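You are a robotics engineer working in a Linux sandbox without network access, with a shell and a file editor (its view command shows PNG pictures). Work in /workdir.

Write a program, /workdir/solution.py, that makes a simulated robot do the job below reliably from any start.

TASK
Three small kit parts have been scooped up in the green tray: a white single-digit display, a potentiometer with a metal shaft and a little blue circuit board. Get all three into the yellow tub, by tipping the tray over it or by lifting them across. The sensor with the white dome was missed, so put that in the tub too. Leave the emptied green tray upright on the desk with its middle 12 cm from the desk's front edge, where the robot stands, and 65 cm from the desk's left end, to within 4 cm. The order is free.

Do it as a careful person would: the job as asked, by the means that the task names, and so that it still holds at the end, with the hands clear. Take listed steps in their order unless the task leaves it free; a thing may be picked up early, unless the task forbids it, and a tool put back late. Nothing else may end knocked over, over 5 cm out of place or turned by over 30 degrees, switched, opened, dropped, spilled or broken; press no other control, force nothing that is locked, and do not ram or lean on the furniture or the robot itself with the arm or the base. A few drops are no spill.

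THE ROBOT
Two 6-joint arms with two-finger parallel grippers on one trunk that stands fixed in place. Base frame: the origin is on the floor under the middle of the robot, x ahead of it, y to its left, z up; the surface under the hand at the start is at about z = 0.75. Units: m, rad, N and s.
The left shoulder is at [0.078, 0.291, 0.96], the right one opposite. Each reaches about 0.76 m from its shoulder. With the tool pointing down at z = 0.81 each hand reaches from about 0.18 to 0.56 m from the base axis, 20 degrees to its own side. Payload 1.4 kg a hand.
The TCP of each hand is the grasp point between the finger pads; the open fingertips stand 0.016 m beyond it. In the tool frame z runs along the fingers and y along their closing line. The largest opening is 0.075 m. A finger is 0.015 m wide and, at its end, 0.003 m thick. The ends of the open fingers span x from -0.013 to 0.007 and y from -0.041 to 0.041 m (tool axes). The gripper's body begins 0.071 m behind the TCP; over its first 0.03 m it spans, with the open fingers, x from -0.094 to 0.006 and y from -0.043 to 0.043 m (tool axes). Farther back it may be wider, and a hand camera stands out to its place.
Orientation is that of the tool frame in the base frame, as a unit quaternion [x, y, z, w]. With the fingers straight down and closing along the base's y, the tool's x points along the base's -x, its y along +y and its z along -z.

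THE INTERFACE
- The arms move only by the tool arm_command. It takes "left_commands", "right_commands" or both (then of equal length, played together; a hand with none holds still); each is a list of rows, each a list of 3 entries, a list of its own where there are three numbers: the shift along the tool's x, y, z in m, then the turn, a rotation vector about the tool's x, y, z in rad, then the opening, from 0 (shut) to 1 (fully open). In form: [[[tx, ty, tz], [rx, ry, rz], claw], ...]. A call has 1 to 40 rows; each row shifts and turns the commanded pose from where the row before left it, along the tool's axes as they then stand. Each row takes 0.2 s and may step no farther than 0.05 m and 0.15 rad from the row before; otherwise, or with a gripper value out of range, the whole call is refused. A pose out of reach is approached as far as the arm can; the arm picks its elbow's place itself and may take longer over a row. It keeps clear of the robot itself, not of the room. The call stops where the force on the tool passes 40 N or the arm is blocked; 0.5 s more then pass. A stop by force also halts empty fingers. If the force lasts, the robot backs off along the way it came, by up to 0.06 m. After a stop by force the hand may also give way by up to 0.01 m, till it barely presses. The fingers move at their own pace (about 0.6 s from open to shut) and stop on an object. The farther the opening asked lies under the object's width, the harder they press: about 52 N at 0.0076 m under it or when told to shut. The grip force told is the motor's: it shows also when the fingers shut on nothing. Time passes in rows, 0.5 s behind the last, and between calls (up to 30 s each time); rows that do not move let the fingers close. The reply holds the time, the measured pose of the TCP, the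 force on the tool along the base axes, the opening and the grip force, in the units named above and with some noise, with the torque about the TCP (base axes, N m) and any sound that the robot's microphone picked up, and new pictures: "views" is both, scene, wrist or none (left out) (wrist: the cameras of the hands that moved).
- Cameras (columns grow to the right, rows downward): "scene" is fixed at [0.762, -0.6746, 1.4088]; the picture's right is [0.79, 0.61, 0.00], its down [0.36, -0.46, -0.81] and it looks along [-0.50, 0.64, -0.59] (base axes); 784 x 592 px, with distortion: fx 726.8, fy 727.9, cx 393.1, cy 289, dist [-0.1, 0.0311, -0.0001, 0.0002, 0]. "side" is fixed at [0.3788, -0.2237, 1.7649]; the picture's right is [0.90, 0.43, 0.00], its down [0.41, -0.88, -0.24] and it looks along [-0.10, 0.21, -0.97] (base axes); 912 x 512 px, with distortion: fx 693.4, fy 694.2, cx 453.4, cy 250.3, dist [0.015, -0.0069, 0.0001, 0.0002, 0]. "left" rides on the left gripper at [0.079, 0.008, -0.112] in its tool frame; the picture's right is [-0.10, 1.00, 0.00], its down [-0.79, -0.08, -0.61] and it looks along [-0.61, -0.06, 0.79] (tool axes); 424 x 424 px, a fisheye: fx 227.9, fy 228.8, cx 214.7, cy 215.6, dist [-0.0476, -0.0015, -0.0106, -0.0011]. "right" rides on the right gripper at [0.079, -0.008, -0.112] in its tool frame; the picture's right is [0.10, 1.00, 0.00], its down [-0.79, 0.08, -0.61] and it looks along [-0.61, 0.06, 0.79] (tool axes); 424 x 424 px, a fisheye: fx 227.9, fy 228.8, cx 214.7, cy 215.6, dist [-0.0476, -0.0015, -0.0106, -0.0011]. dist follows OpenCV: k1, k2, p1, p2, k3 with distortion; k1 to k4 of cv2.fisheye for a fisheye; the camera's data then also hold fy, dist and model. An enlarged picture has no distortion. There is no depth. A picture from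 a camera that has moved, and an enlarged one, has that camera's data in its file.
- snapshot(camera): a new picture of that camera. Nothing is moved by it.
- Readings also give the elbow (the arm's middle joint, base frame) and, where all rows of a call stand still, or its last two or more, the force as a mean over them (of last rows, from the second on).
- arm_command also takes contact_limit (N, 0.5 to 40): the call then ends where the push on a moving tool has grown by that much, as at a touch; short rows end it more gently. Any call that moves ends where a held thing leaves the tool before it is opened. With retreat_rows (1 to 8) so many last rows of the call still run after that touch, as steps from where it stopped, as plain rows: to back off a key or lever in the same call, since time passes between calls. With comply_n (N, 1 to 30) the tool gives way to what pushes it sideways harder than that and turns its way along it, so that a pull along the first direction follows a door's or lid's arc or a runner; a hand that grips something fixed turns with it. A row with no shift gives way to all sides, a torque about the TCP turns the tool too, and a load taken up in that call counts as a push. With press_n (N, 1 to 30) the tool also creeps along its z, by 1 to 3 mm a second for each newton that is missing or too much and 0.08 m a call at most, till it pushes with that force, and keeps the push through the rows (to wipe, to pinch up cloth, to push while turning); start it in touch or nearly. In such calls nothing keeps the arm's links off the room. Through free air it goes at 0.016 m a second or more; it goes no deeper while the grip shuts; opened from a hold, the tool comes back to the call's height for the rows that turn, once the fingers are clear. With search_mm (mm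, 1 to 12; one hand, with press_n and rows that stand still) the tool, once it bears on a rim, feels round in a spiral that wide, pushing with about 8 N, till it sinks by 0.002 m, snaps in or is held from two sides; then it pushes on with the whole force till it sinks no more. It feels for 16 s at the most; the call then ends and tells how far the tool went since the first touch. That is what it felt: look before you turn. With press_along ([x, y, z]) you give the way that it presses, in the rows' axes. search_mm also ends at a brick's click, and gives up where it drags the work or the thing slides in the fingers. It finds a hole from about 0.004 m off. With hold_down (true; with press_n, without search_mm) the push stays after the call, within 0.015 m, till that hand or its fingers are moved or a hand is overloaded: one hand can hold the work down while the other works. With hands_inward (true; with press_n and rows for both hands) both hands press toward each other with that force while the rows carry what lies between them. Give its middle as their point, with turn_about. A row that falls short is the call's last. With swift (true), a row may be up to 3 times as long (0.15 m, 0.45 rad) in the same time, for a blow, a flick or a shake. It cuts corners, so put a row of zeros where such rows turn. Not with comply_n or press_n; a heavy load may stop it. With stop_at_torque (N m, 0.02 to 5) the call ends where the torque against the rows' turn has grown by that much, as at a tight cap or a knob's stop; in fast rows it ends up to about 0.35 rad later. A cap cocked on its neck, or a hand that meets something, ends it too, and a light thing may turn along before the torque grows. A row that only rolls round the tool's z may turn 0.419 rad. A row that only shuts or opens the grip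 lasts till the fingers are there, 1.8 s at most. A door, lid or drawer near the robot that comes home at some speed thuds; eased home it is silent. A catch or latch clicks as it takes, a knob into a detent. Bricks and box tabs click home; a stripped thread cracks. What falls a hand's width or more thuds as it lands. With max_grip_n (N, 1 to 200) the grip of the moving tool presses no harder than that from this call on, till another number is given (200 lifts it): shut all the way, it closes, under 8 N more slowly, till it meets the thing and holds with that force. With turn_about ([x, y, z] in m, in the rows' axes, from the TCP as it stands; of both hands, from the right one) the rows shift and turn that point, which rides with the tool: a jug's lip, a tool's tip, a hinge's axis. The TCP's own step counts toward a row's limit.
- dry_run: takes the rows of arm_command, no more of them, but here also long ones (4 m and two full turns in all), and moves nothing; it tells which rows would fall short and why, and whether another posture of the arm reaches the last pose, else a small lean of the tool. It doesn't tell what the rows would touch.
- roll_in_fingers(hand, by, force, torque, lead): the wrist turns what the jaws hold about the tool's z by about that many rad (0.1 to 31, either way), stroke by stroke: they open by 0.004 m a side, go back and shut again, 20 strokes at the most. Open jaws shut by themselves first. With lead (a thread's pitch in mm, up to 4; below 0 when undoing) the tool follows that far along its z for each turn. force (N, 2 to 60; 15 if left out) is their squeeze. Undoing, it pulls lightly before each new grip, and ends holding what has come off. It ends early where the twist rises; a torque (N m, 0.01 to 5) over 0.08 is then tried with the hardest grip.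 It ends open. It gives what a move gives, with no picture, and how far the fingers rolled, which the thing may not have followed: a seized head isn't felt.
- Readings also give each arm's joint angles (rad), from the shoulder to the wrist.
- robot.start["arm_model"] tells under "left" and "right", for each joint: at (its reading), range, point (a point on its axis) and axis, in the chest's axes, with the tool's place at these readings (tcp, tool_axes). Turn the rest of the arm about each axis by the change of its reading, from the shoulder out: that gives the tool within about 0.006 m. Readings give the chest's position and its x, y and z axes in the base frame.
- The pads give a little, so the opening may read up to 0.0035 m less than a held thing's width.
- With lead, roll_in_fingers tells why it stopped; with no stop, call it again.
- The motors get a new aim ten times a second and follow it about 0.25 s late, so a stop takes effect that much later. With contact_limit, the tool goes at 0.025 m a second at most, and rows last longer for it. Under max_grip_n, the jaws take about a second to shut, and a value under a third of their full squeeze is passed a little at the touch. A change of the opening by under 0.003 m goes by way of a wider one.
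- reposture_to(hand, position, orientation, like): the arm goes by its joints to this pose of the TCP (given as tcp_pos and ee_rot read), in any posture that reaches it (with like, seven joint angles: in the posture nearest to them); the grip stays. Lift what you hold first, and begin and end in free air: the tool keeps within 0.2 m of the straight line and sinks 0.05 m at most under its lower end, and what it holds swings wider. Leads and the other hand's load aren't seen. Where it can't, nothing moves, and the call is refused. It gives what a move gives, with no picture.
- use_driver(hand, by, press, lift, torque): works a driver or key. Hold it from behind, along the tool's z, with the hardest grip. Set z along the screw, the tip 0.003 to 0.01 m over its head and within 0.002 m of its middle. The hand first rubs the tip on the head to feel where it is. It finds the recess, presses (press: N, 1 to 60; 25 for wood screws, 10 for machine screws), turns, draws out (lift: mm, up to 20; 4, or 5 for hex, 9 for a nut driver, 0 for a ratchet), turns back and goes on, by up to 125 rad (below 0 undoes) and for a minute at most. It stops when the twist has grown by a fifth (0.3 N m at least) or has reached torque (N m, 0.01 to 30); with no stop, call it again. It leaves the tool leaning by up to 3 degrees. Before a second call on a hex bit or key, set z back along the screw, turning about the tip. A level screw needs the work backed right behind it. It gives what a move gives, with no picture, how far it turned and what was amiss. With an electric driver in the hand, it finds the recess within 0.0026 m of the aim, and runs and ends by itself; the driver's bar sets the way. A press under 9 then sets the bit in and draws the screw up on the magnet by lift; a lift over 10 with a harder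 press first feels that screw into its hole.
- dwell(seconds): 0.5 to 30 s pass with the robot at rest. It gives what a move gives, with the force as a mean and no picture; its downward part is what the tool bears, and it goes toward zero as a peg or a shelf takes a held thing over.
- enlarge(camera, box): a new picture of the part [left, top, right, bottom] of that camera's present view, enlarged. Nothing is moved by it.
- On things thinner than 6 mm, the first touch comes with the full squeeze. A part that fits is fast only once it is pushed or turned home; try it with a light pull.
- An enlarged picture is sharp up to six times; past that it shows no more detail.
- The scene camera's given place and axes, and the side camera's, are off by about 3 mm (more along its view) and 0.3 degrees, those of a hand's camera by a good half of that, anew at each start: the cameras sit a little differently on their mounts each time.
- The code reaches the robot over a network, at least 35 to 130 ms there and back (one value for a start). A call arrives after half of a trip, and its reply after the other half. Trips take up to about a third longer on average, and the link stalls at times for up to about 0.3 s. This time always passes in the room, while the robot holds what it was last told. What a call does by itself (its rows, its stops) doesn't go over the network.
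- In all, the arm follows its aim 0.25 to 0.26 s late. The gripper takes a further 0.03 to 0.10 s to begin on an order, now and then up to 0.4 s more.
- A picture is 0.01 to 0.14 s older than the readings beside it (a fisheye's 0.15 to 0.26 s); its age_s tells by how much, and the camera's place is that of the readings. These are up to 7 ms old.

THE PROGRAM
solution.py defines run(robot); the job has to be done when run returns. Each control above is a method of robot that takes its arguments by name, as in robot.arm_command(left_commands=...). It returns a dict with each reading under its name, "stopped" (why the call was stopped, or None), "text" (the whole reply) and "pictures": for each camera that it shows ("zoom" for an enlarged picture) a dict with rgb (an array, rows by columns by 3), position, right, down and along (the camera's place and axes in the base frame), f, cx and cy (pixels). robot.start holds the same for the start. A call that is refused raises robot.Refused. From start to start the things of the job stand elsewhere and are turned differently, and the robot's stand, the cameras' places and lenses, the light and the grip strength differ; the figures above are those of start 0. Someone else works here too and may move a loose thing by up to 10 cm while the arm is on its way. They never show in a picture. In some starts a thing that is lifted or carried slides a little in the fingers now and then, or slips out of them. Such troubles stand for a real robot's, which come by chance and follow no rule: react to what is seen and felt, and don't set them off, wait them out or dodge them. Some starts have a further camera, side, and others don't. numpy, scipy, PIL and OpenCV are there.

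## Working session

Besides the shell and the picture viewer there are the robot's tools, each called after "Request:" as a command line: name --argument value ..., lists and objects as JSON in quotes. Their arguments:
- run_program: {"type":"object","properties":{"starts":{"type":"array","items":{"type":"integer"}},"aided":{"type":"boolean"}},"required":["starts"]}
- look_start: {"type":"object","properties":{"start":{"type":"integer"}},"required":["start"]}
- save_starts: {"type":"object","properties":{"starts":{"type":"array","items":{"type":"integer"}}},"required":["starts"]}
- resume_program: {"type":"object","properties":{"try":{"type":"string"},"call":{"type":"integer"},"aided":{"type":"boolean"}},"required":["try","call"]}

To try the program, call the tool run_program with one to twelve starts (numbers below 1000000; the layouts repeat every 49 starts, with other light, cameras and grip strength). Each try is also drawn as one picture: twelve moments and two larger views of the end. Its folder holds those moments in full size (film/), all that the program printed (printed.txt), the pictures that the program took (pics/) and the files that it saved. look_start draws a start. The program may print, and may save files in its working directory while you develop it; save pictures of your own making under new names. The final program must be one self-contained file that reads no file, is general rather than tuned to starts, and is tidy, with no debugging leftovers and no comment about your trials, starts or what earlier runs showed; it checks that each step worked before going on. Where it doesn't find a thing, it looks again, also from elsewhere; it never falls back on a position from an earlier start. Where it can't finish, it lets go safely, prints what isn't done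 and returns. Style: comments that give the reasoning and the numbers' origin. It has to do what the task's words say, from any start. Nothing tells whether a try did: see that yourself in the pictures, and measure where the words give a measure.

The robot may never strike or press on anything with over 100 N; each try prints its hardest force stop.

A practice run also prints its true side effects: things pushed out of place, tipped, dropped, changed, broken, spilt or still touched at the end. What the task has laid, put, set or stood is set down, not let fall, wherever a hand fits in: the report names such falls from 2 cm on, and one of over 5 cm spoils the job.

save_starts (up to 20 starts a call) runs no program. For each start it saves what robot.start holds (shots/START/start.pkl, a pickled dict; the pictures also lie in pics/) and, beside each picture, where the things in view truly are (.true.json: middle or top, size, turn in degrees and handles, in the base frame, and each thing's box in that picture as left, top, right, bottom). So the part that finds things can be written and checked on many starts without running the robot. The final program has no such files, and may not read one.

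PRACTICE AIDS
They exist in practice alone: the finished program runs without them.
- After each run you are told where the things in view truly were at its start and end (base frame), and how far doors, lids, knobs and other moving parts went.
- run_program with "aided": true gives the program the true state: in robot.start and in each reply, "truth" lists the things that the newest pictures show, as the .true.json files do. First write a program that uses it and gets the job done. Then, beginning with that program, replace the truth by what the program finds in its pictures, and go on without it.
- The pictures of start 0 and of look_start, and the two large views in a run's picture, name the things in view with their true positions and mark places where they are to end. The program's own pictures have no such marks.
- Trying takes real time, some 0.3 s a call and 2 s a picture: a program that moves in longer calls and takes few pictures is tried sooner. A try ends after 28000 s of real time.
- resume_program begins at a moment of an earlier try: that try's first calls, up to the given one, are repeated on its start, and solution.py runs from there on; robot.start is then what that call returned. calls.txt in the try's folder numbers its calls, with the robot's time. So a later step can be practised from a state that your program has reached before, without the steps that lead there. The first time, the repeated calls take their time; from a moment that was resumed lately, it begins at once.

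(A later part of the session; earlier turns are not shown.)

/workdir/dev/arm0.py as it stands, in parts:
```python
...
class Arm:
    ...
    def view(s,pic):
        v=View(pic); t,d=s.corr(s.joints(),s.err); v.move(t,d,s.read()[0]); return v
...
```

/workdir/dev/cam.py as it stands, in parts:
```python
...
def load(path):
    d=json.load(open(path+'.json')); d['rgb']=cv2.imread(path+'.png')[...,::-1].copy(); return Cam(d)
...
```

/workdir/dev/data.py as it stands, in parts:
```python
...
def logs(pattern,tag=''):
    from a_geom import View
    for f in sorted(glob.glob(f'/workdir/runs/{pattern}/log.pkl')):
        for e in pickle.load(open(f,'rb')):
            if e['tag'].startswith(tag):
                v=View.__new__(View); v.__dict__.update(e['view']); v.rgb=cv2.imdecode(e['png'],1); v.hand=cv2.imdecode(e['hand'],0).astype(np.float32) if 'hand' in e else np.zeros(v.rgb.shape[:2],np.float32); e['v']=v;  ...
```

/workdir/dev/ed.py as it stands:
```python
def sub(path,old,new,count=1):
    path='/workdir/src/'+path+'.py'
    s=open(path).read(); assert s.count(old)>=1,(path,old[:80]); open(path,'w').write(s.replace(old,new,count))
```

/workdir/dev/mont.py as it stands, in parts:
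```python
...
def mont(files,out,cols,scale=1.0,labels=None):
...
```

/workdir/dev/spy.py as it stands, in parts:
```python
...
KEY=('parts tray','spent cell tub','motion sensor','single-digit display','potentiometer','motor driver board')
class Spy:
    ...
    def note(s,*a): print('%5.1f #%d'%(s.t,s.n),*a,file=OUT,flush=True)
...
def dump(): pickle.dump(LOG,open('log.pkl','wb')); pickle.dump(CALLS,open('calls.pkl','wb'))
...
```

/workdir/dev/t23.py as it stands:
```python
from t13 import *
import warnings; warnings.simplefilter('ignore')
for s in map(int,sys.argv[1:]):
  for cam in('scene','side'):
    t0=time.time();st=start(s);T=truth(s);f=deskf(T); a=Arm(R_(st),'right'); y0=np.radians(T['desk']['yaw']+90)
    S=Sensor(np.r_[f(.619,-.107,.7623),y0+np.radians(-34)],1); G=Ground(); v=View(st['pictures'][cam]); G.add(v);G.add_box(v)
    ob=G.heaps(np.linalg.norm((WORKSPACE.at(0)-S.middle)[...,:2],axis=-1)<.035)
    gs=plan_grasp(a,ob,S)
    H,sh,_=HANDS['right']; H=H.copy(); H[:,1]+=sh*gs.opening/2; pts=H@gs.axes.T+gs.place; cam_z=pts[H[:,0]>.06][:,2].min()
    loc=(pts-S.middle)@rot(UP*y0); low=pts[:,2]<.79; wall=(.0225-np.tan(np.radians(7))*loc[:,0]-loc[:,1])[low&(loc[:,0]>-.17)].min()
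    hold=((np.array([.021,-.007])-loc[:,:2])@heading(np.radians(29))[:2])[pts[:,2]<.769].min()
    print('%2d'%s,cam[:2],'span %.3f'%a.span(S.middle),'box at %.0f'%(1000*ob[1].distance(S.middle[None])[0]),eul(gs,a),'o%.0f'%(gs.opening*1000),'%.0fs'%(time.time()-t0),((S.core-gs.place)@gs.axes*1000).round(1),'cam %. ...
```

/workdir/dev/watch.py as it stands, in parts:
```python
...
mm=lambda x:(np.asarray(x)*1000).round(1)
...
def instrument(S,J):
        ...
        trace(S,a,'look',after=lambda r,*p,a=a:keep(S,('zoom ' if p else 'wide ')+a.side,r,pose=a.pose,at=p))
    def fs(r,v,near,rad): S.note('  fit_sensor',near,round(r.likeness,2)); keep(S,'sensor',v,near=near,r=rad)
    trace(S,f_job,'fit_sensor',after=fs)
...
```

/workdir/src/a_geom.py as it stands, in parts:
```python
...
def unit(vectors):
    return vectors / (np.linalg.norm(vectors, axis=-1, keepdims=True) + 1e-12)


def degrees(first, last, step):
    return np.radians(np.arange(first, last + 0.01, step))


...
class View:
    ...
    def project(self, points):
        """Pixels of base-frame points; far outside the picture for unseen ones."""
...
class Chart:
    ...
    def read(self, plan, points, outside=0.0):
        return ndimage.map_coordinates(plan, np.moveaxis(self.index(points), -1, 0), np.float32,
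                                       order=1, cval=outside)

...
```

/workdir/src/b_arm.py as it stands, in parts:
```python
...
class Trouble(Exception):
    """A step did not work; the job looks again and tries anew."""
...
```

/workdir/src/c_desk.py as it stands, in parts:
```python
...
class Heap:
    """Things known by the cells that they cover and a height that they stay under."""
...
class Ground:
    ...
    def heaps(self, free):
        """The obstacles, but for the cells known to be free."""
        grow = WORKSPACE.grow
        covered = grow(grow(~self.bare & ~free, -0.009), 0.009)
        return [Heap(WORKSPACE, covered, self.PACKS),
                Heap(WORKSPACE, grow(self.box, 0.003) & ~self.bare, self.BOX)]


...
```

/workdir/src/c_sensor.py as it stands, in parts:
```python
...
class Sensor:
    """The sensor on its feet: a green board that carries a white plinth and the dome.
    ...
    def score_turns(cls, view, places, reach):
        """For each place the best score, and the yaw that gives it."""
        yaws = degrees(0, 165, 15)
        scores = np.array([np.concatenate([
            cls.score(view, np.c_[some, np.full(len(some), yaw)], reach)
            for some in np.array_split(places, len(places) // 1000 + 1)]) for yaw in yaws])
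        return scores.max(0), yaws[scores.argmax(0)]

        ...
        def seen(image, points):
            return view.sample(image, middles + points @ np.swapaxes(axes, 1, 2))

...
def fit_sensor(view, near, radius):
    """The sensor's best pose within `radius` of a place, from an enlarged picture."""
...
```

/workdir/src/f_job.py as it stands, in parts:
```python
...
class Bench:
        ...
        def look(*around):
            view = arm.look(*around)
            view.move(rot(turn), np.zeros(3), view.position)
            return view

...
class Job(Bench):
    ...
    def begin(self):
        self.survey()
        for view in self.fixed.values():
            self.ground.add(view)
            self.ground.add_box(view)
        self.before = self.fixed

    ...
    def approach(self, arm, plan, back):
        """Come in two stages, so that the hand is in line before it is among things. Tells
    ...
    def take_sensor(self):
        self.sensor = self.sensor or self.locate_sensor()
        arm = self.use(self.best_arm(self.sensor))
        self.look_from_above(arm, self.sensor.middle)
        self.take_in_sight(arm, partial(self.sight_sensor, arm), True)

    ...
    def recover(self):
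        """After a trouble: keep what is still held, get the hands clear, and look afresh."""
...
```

View /tmp/a.png

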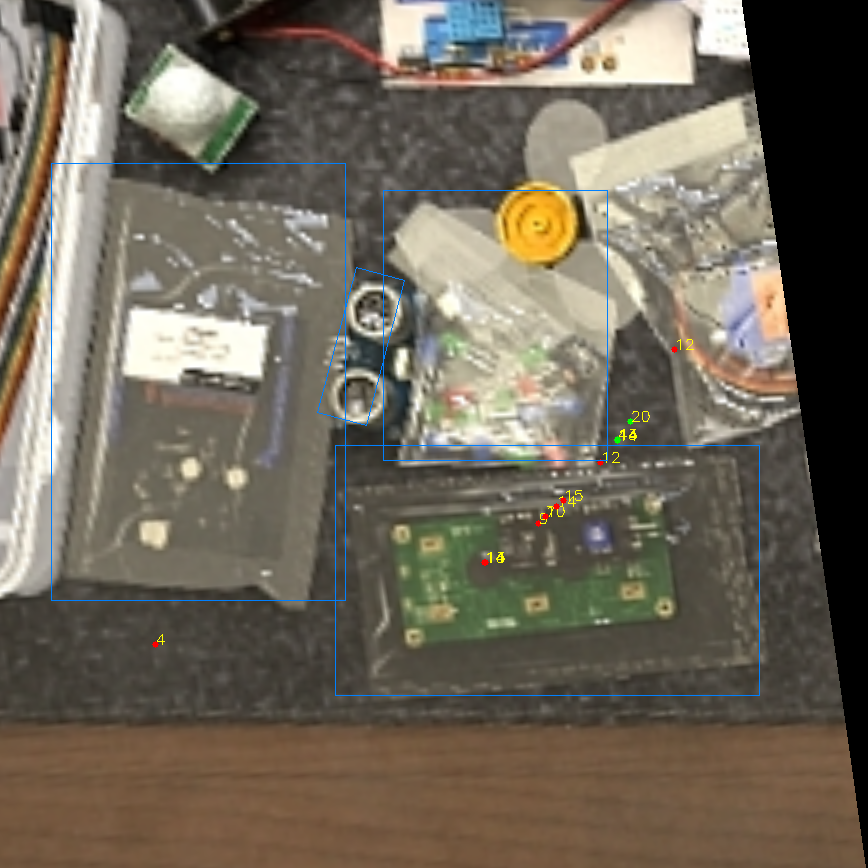

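```bash
cd /workdir/dev; python - <<'E'
from data import *
from c_sensor import *
ims=[];lab=[]
for e in list(logs('026_start8','sensor'))[3:11]+list(logs('026_start11','sensor'))[-6:-2]:
    v=e['v']
    if v.position[2]>1.3: continue
    s=fit_sensor(v,e['near'],.022); im=v.rgb[...,::-1].copy()
    for p in v.project(s.cloud): cv2.circle(im,(int(p[0]),int(p[1])),1,(0,0,255),-1)
    im=cv2.resize(im,(380,380))[::-1,::-1]; ims.append(np.ascontiguousarray(im)); lab.append('#%d %.2f z%.2f d%.2f'%(e['n'],s.likeness,v.position[2],np.linalg.norm(v.position-s.middle)))
mont(ims,'/tmp/a.png',4,1.0,lab)
E
```

```text
(no output)
```

View /tmp/a.png

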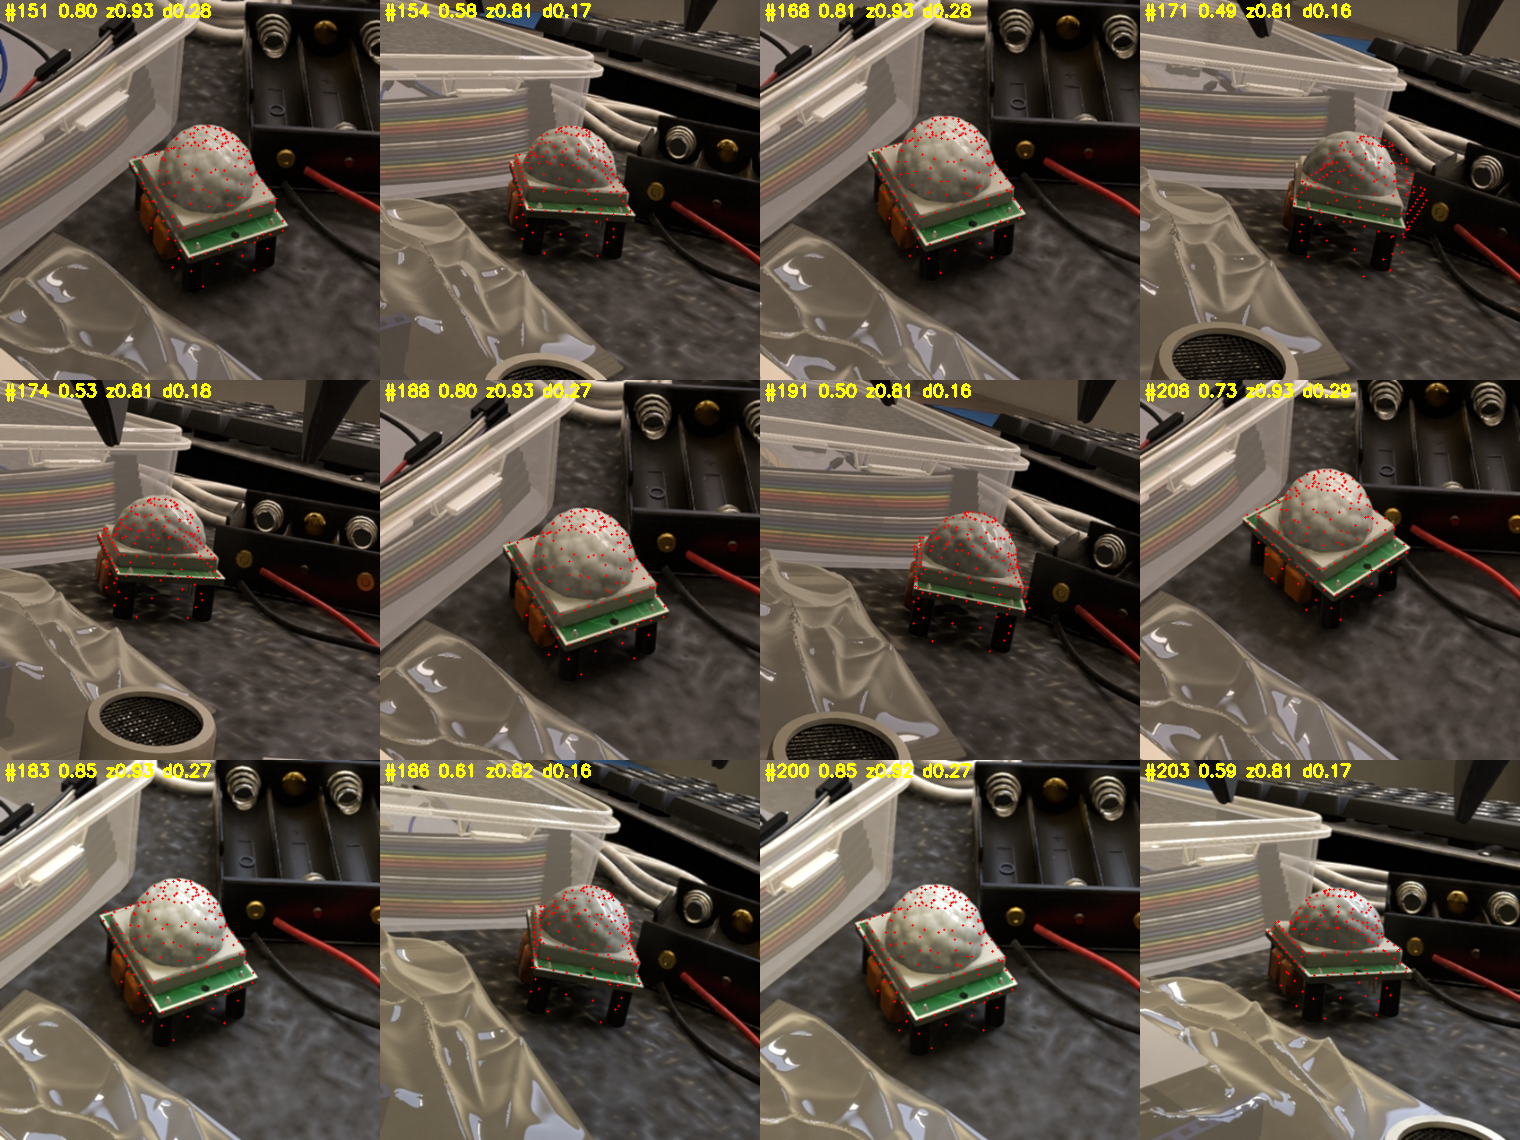

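```bash
cd /workdir/dev; cat > t62.py <<'E'
from data import *
from c_sensor import *
import warnings; warnings.simplefilter('ignore')
last=None;seen={}
for e in logs('0[12]*','sensor'):
    v=e['v']
    if v.position[2]>1.3 or 'near' not in e: continue
    seen[e['run']]=seen.get(e['run'],0)+1
    if seen[e['run']]>2: continue
    s=fit_sensor(v,e['near'],.022)
    if s.likeness<.55: continue
    d=s.middle-v.position; r=np.linalg.norm(d); el=np.degrees(np.arcsin(-d[2]/r))
    rz=r*(v.position[2]-Sensor.STANDING)/(-d[2])
    print(e['run'],seen[e['run']],'like %.2f range %.3f elev %.0f dz %.1f  ratio by height %.3f'%(s.likeness,r,el,1000*(s.middle[2]-Sensor.STANDING),rz/r))
E
python t62.py
```

```text
013_start0 1 like 0.80 range 0.211 elev 52 dz 0.4  ratio by height 1.003
013_start0 2 like 0.79 range 0.166 elev 38 dz 1.3  ratio by height 1.012
013_start8 1 like 0.75 range 0.239 elev 33 dz 0.5  ratio by height 1.004
013_start8 2 like 0.68 range 0.166 elev 26 dz -1.2  ratio by height 0.984
014_start1 1 like 0.82 range 0.236 elev 35 dz 0.7  ratio by height 1.005
014_start1 2 like 0.56 range 0.153 elev 17 dz -0.0  ratio by height 1.000
014_start11 1 like 0.82 range 0.231 elev 33 dz -0.1  ratio by height 0.999
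014_start11 2 like 0.62 range 0.156 elev 22 dz -1.7  ratio by height 0.971
014_start23 1 like 0.84 range 0.245 elev 37 dz -7.0  ratio by height 0.952
014_start23 2 like 0.57 range 0.159 elev 20 dz 0.8  ratio by height 1.015
014_start7 1 like 0.79 range 0.230 elev 38 dz 7.4  ratio by height 1.053
014_start7 2 like 0.62 range 0.169 elev 21 dz 1.4  ratio by height 1.023
014_start8 1 like 0.72 range 0.242 elev 32 dz -0.5  ratio by height 0.996
014_start8 2 like 0.60 range 0.167 elev 21 dz -1.8  ratio by height 0.971
016_start11 1 like 0.83 range 0.232 elev 33 dz -0.7  ratio by height 0.994
016_start11 2 like 0.64 range 0.155 elev 22 dz -0.6  ratio by height 0.989
016_start23 1 like 0.82 range 0.236 elev 34 dz 0.2  ratio by height 1.001
016_start23 2 like 0.61 range 0.156 elev 22 dz 0.4  ratio by height 1.008
016_start7 1 like 0.80 range 0.205 elev 32 dz 14.3  ratio by height 1.132
016_start8 1 like 0.74 range 0.212 elev 31 dz -0.6  ratio by height 0.994
016_start8 2 like 0.60 range 0.162 elev 22 dz -0.5  ratio by height 0.992
021_start28 1 like 0.87 range 0.203 elev 76 dz 4.2  ratio by height 1.021
021_start28 2 like 0.75 range 0.169 elev 45 dz 6.2  ratio by height 1.052
025_start14 1 like 0.88 range 0.202 elev 73 dz 3.2  ratio by height 1.016
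025_start14 2 like 0.69 range 0.164 elev 27 dz 2.1  ratio by height 1.028
025_start28 1 like 0.88 range 0.208 elev 79 dz 4.2  ratio by height 1.021
025_start28 2 like 0.65 range 0.165 elev 26 dz 4.0  ratio by height 1.055
025_start3 2 like 0.84 range 0.207 elev 44 dz -2.0  ratio by height 0.986
025_start8 1 like 0.81 range 0.275 elev 36 dz 1.4  ratio by height 1.008
025_start8 2 like 0.56 range 0.171 elev 22 dz -2.5  ratio by height 0.960
026_start11 1 like 0.84 range 0.268 elev 38 dz 0.8  ratio by height 1.005
026_start11 2 like 0.59 range 0.158 elev 19 dz -0.7  ratio by height 0.985
026_start14 1 like 0.88 range 0.207 elev 74 dz 0.2  ratio by height 1.001
026_start14 2 like 0.75 range 0.173 elev 35 dz 0.5  ratio by height 1.005
026_start8 1 like 0.80 range 0.279 elev 37 dz 0.1  ratio by height 1.001
026_start8 2 like 0.58 range 0.173 elev 18 dz -2.7  ratio by height 0.951
```

```bash
cd /workdir/dev; python - <<'E'
from ed import sub
sub('c_desk','PACKS, BOX = DESK + 0.008','PACKS, BOX = DESK + 0.013')
sub('d_plan','0.12 * askew + 0.3 * slope','0.12 * askew + 0.2 * slope')
sub('d_plan','''        # Pads that do not reach some way past the thing's middle squeeze it out. Only a
        # level closing line meets its flat sides and so may sit beside the middle.
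''','''        # Pads that do not reach some way past the thing's middle squeeze it away; under their
        # straight edge it is drawn nearer instead, so that edge needs 3 mm less. Only a level
        # closing line meets the flat sides and so may sit beside the middle.
''')
sub('d_plan','STATIONS[-1] - z, 0.006 - x,','STATIONS[-1] - z, 0.009 - x,')
sub('c_sensor','''    def score_turns(cls, view, places, reach):
        """For each place the best score, and the yaw that gives it."""
        yaws = degrees(0, 165, 15)
''','''    def score_turns(cls, view, places, reach, yaws=degrees(0, 165, 15)):
        """For each place the best score, and the yaw that gives it."""
''')
sub('c_sensor','''def fit_sensor(view, near, radius):
    """The sensor's best pose within `radius` of a place, from an enlarged picture."""
''','''def fit_sensor(view, near, radius, yaw=None):
    """The sensor's best pose within `radius` of a place, from an enlarged picture. If its
    yaw is given, that and its distance are kept, and only its direction is measured."""
''')
sub('c_sensor','''    scores, yaws = Sensor.score_turns(view, places, 0.0015)
    spread = np.diag([0.0, 0.0, 0.0, 0.1])
    spread[:3, :3] = [[0.001], [0.001], [0.006]] * directions
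''','''    free = yaw is None
    scores, yaws = Sensor.score_turns(view, places, 0.0015, degrees(0, 165, 15) if free else np.array([yaw]))
    spread = np.diag([0.0, 0.0, 0.0, 0.1 * free])
    spread[:3, :3] = [[0.001], [0.001], [0.006 * free]] * directions
''')
sub('c_sensor','def score_turns(cls, view, places, reach, yaws=degrees(0, 165, 15)):','def score_turns(cls, view, places, reach, yaws):')
sub('c_sensor','Sensor.score_turns(view, places, 0.0015, degrees(0, 165, 15) if free','Sensor.score_turns(view, places, 0.0015, Sensor.TURNS if free')
sub('c_sensor','Sensor.score_turns(view, points[spots], 0.002)','Sensor.score_turns(view, points[spots], 0.002, Sensor.TURNS)')
sub('c_sensor','''    STANDING = DESK + 0.002 + FEET
''','''    STANDING = DESK + 0.002 + FEET
    TURNS = degrees(0, 165, 15)
''')
sub('f_job','''        found = fit_sensor(arm.look(known.middle, 0.04), known.middle, 0.022)
        if found.likeness < 0.47:
''','''        view = arm.look(known.middle, 0.04)
        # From under 25 degrees above it, its distance and its turn show too poorly.
        grazing = unit(view.position - known.middle)[2] < np.sin(np.radians(25))
        found = fit_sensor(view, known.middle, 0.022, known.yaw if grazing else None)
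        if found.likeness < (0.35 if grazing else 0.47):
''')
sub('f_job','''        if self.approach(arm, plan, -0.02 * plan.axes[:, 2]) > 0.007:
            raise Trouble('the fingers met something on their way in')''','''        # A poor pinch can push the sensor out of reach; in the tray it costs only a try.
        if self.approach(arm, plan, -0.02 * plan.axes[:, 2]) > (0.004 if is_sensor else 0.007):
            raise Trouble('the fingers met something on their way in')''')
E
sed -i 's/def fs(r,v,near,rad):/def fs(r,v,near,rad,yaw=None):/' watch.py; python t23.py 8 11 23 1 26 7 22
```

```text
 8 sc span 0.721 box at 12  35.5 y  29 t 60 r -31 o42 1s [ 5.9 -1.8 11.4] cam 0.762 wall 7 holder 7 bend 0.23
 8 si span 0.721 box at 26  19.3 y  16 t 57 r -27 o39 1s [ 5.2 -1.8 10.7] cam 0.766 wall 0 holder 6 bend 0.23
11 sc span 0.721 box at 25  19.3 y  16 t 57 r -27 o39 1s [ 5.1 -1.8 10.6] cam 0.766 wall 0 holder 6 bend 0.23
11 si span 0.721 box at 22  21.3 y  16 t 57 r -27 o35 1s [ 5.1 -1.8 10.6] cam 0.765 wall 2 holder 6 bend 0.23
23 sc span 0.721 box at 17  28.5 y  19 t 58 r -24 o36 1s [ 4.4 -1.6 10.3] cam 0.760 wall 4 holder 4 bend 0.23
23 si span 0.721 box at 20  22.9 y  19 t 58 r -29 o36 1s [ 5.  -1.9 10.6] cam 0.765 wall 3 holder 5 bend 0.23
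 1 sc span 0.702 box at 30  10.2 y  19 t 53 r -15 o41 1s [ 0.8 -0.6 10.6] cam 0.769 wall 1 holder 4 bend 0.23
 1 si span 0.702 box at 19  13.4 y  20 t 52 r  -6 o43 1s [-5.9 -0.2 14.5] cam 0.766 wall 6 holder 9 bend 0.24
26 sc span 0.702 box at 19  13.2 y  20 t 52 r  -5 o44 1s [-6.2 -0.2 14.5] cam 0.766 wall 6 holder 9 bend 0.24
26 si span 0.702 box at 23  10.8 y  22 t 53 r -16 o39 1s [ 1.2 -0.7 10.6] cam 0.769 wall 3 holder 3 bend 0.23
 7 sc span 0.687 box at 24   7.6 y  30 t 52 r -14 o38 1s [-0.1 -0.6 10.9] cam 0.770 wall 5 holder 3 bend 0.33
 7 si span 0.687 box at 22   7.6 y  30 t 52 r -14 o38 1s [-0.1 -0.6 10.9] cam 0.770 wall 5 holder 3 bend 0.32
22 sc span 0.676 box at 20   3.7 y  29 t 50 r  -2 o38 1s [-5.5 -0.1 11.7] cam 0.770 wall 10 holder 3 bend 0.38
22 si span 0.676 box at 17   3.7 y  29 t 50 r  -3 o38 1s [-5.  -0.1 11.6] cam 0.770 wall 10 holder 2 bend 0.41
```

```bash
cd /workdir/dev; python - <<'E'
from ed import sub
sub('f_job','''        if around is not None:
            # The fingers have to go down to the mat round a thing that is to be taken.
            free |= np.linalg.norm((cells - around.middle)[..., :2], axis=-1) < 0.035
        return self.ground.heaps(free)
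''','''        return self.ground.heaps(free, around)
''')
sub('c_desk','''    def heaps(self, free):
        """The obstacles, but for the cells known to be free."""
        grow = WORKSPACE.grow
        covered = grow(grow(~self.bare & ~free, -0.009), 0.009)
        return [Heap(WORKSPACE, covered, self.PACKS),
                Heap(WORKSPACE, grow(self.box, 0.003) & ~self.bare, self.BOX)]
''','''    def heaps(self, free, thing=None):
        """The packs and the box, but for the cells known to be free and for the room round
        a thing that is to be taken."""
        grow = WORKSPACE.grow
        box = Heap(WORKSPACE, grow(self.box, 0.003) & ~self.bare, self.BOX)
        if thing is not None:
            free = free | (np.linalg.norm(WORKSPACE.xy - thing.middle[:2], axis=-1) < 0.035)
            # From afar the box is placed only to about 12 mm. It is taken to be that much
            # nearer, but no nearer than the corners of the largest thing, 22 mm from its middle.
            box.level -= min(0.012, WORKSPACE.read(box.level, thing.middle[None])[0] - 0.022)
        return [Heap(WORKSPACE, grow(grow(~self.bare & ~free, -0.009), 0.009), self.PACKS), box]
''')
E
sed -i 's/ob=G.heaps(np.linalg.norm((WORKSPACE.at(0)-S.middle)\[...,:2\],axis=-1)<.035)/ob=G.heaps(np.zeros_like(G.bare),S)/' t23.py; python t23.py 8 11 23 25 1 26 45 47 7 0 14
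cat >> watch.py <<'E'
def sensor_only(robot,side=False,troubles=2):
    S=Spy(robot,side); J=Job(S); instrument(S,J)
    try:
        J.begin()
        for k in range(troubles+1):
            try: J.take_sensor(); break
            except Trouble as t: print('Trouble',t); J.recover()
        if J.load: S.dwell(seconds=1.0); print('held',J.load.arm.width)
    except Exception: S.note(traceback.format_exc()); print('CRASH',traceback.format_exc()[-200:])
    S.note('END',*[(k[:6],(S.T[k]['c']).round(3)) for k in KEY if k in S.T]); dump()
E
cat > ../solution.py <<'E'
import sys; sys.path.insert(0,'/workdir/dev')
import watch
def run(robot): watch.sensor_only(robot)
E
```

```text
 8 sc span 0.721 box at 22  22.5 y  17 t 58 r -26 o35 1s [ 5.  -1.8 10.5] cam 0.764 wall 2 holder 5 bend 0.23
 8 si span 0.721 box at 22  21.0 y  17 t 57 r -27 o37 1s [ 5.3 -1.8 10.8] cam 0.766 wall 2 holder 7 bend 0.23
11 sc span 0.721 box at 22  20.4 y  17 t 57 r -27 o39 0s [ 5.3 -1.8 10.8] cam 0.765 wall 0 holder 6 bend 0.23
11 si span 0.721 box at 22  21.2 y  17 t 57 r -27 o38 0s [ 4.9 -1.8 10.5] cam 0.765 wall 1 holder 5 bend 0.23
23 sc span 0.721 box at 22  23.7 y  18 t 58 r -26 o36 1s [ 4.9 -1.7 10.4] cam 0.763 wall 2 holder 5 bend 0.23
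23 si span 0.721 box at 22  21.5 y  17 t 58 r -27 o39 0s [ 4.9 -1.8 10.5] cam 0.764 wall 1 holder 6 bend 0.23
25 sc span 0.721 box at 22  22.1 y  17 t 58 r -27 o39 1s [ 4.7 -1.8 10.4] cam 0.764 wall 1 holder 5 bend 0.23
25 si span 0.721 box at 22  22.0 y  17 t 58 r -26 o39 0s [ 4.8 -1.8 10.4] cam 0.763 wall 1 holder 4 bend 0.23
 1 sc span 0.702 box at 22  11.5 y  22 t 53 r -14 o40 1s [-0.1 -0.6 11.4] cam 0.768 wall 3 holder 5 bend 0.23
 1 si span 0.702 box at 22  12.0 y  19 t 52 r  -7 o43 1s [-5.  -0.3 14. ] cam 0.767 wall 5 holder 8 bend 0.23
26 sc span 0.702 box at 22  12.0 y  19 t 52 r  -7 o43 1s [-5.1 -0.3 14.1] cam 0.767 wall 5 holder 8 bend 0.23
26 si span 0.702 box at 22  11.6 y  22 t 54 r -16 o39 1s [ 0.8 -0.7 10.9] cam 0.768 wall 3 holder 3 bend 0.23
45 sc span 0.702 box at 22  11.8 y  22 t 53 r -14 o40 1s [-0.4 -0.6 11.5] cam 0.768 wall 4 holder 5 bend 0.23
45 si span 0.702 box at 22  13.0 y  22 t 53 r -14 o40 1s [-0.6 -0.6 11.6] cam 0.767 wall 4 holder 5 bend 0.23
47 sc span 0.702 box at 22  13.2 y  24 t 54 r -16 o39 1s [ 1.  -0.6 10.6] cam 0.767 wall 4 holder 3 bend 0.23
47 si span 0.702 box at 22  11.8 y  19 t 52 r  -6 o43 1s [-5.5 -0.3 14.1] cam 0.767 wall 5 holder 9 bend 0.23
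 7 sc span 0.687 box at 22   7.6 y  31 t 52 r -14 o38 1s [-0.3 -0.5 10.9] cam 0.770 wall 6 holder 3 bend 0.31
 7 si span 0.687 box at 22   7.6 y  30 t 52 r -14 o38 0s [-0.1 -0.6 10.9] cam 0.770 wall 5 holder 3 bend 0.32
 0 sc span 0.592 box at 22   1.2 y  38 t 30 r  -0 o38 1s [-10.2  -0.   10.8] cam 0.819 wall 7 holder 5 bend 0.54
 0 si span 0.592 box at 22   1.3 y  38 t 30 r   0 o38 1s [-10.2   0.   10.9] cam 0.818 wall 7 holder 5 bend 0.55
14 sc span 0.445 box at 22   1.1 y  36 t 30 r   0 o38 1s [-10.2   0.   10.7] cam 0.820 wall 7 holder 5 bend 1.64
14 si span 0.445 box at 24   3.1 y -11 t  0 r  45 o46 1s [-8.   0.   3.2] cam 0.875 wall -15 holder -14 bend 1.03
```

```bash
cd /workdir; cat solution.py; ls; ls src dev; wc -l src/*.py; cat dev/watch.py
```

```text
import sys; sys.path.insert(0,'/workdir/dev')
import watch
def run(robot): watch.sensor_only(robot)
dev
pics
runs
shots
solution.py
src
start0
dev:
__pycache__
arm0.py
c_bins_old.py
c_sensor_old.py
cal.pkl
cam.py
data.py
ed.py
f_job_old.py
goal.py
kin.py
lst.py
mont.py
mv.py
notes.txt
oracle.py
p1.py
p2.py
proto.py
res.py
sens.py
sh.py
spy.py
t1.py
t10.py
t11.py
t12.py
t13.py
t14.py
t15.py
t16.py
t17.py
t2.py
t20.py
t21.py
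t22.py
t23.py
t24.py
t25.py
t26.py
t27.py
t28.py
t29.py
t3.py
t30.py
t31.py
t32.py
t33.py
t34.py
t35.py
t36.py
t4.py
t40.py
t41.py
t42.py
t43.py
t44.py
t45.py
t46.py
t47.py
t48.py
t5.py
t50.py
t51.py
t52.py
t53.py
t54.py
t55.py
t56.py
t57.py
t58.py
t59.py
t6.py
t60.py
t61.py
t62.py
t7.py
t8.py
t9.py
watch.py
zm.py

src:
__pycache__
a_geom.py
b_arm.py
c_bins.py
c_desk.py
c_sensor.py
d_plan.py
f_job.py
  246 src/a_geom.py
  331 src/b_arm.py
  158 src/c_bins.py
  209 src/c_desk.py
  164 src/c_sensor.py
  289 src/d_plan.py
  583 src/f_job.py
 1980 total
from spy import *
import f_job,d_plan,functools
from f_job import *
from t13 import eul
from data import deskf
mm=lambda x:(np.asarray(x)*1000).round(1)
def trace(spy,obj,name,before=None,after=None):
    f=getattr(obj,name)
    @functools.wraps(f)
    def g(*a,**k):
        if before: before(*a,**k)
        try: r=f(*a,**k)
        except Trouble as e:
            if not hasattr(e,'seen'): e.seen=1; spy.note('TROUBLE',name,e)
            raise
        if after: after(r,*a,**k)
        return r
    setattr(obj,name,g)
def instrument(S,J):
    T=S.T
    def err(k):
        t=T.get(KEY[0] if k is TRAY else KEY[1]); b=J.bins.get(k)
        if not b: return ['none']
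        if not t: return [b.middle[:2].round(3),np.degrees(b.yaw).round(1)]
        return mm((b.middle-t['c'])[:2]),np.degrees(wrap(b.yaw-np.radians(t['yaw']),k.period)).round(1)
    def insp(r,arm,k,*a): S.note('inspect',arm.side,k.name,*err(k),np.degrees(arm.error[:6]).round(1),mm(arm.error[6:]).round()); keep(S,'inspect '+k.name,r,bin=(J.bins[k].middle,J.bins[k].yaw))
    trace(S,J,'inspect',after=insp)
    trace(S,J,'glance',after=lambda r,arm,k:S.note('glance',k.name,r and (mm((r.middle-J.bins[k].middle)[:2]),np.degrees(wrap(r.yaw-J.bins[k].yaw,k.period)).round(1)),*err(k)))
    def surv(r):
        S.note('survey',*err(TRAY),*err(TUB))
        for c,v in J.fixed.items(): keep(S,'parked '+c,v)
    trace(S,J,'survey',after=surv)
    trace(S,J,'search',before=lambda arm,k:S.note('SEARCH',k.name))
    trace(S,J,'approach',after=lambda r,arm,p,*a:S.note('approach',arm.side,mm(r),eul(p,arm),'o',mm(p.opening),'err',mm(arm.pose[0]-p.place),'bend %.2f'%(arm.joints[2]-.24)))
    trace(S,J,'sight_sensor',after=lambda r,arm:S.note('sight',round(r.likeness,2),r.middle,np.degrees(r.yaw).round()))
    trace(S,J,'sight_stray',after=lambda r,arm,p:S.note('stray',p,r.middle,int(r.area*1e6)))
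    trace(S,J,'count',after=lambda r:S.note('count',J.parts_done,J.sensor_done,int(J.filled*1e6)))
    def goal(r):
        S.note('goal',J.goal)
        if 'desk' in T: S.note('goal err',mm((J.goal-deskf(T)(.28,.1))@rot(UP*np.radians(T['desk']['yaw']+90))))
    trace(S,J,'find_goal',after=goal)
    for n in('shift_tray','take_from_tray','take_sensor','find_goal','recover','fetch_part','fetch_sensor','deliver','put_back'):
        trace(S,J,n,before=lambda *a,n=n:S.note('==',n))
    for a in J.arms:
        trace(S,a,'fingers',after=lambda r,o,**k:S.note('  fingers',round(o,4),r))
        trace(S,a,'check_eye',after=lambda r,a=a:S.note('  eye',a.side,r,mm(a.eye_error)))
        trace(S,a,'look',after=lambda r,*p,a=a:keep(S,('zoom ' if p else 'wide ')+a.side,r,pose=a.pose,at=p))
    def fs(r,v,near,rad,yaw=None): S.note('  fit_sensor',near,round(r.likeness,2)); keep(S,'sensor',v,near=near,r=rad)
    trace(S,f_job,'fit_sensor',after=fs)
    trace(S,f_job,'parts_in_tray',after=lambda r,*a:S.note('  parts',[int(p.area*1e6) for p in r]))
    trace(S,f_job,'find_front',after=lambda r,*a:S.note('  front',round(np.degrees(r.inward),1),r.point,round(r.length,2)))
    trace(S,f_job,'find_end',after=lambda r,v,f,a,b:(S.note('  end',r),keep(S,'lookout' if b==1.2 else 'endzoom',v)))
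    import c_bins
    trace(S,c_bins,'fit_rim',after=lambda r,*a,**k:r[2]<.7 and S.note('  level share',round(r[2],2)))
    trace(S,f_job,'fit_rim',after=lambda r,*a,**k:r[2]<.7 and S.note('  rim share',round(r[2],2)))
    trace(S,J.ground,'newcomers',after=lambda r,*a:S.note('  newcomers',[p[:2].round(3) for p in r]))
class Enough(Exception): pass
def run(robot,side=True,troubles=5):
    S=Spy(robot,side); J=Job(S); instrument(S,J)
    def stop():
        if J.tries[J.recover]>troubles or S.t>800: raise Enough
    trace(S,J,'next_step',before=stop)
    try: J.work(); print(J.undone() or 'Done')
    except Enough: print('ENOUGH')
    except Exception: S.note(traceback.format_exc()); print('CRASH',traceback.format_exc()[-200:])
    S.note('END',*[(k[:6],(S.T[k]['c']).round(3)) for k in KEY if k in S.T]); dump()
def sensor_only(robot,side=False,troubles=2):
    S=Spy(robot,side); J=Job(S); instrument(S,J)
    try:
        J.begin()
        for k in range(troubles+1):
            try: J.take_sensor(); break
            except Trouble as t: print('Trouble',t); J.recover()
        if J.load: S.dwell(seconds=1.0); print('held',J.load.arm.width)
    except Exception: S.note(traceback.format_exc()); print('CRASH',traceback.format_exc()[-200:])
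    S.note('END',*[(k[:6],(S.T[k]['c']).round(3)) for k in KEY if k in S.T]); dump()
```

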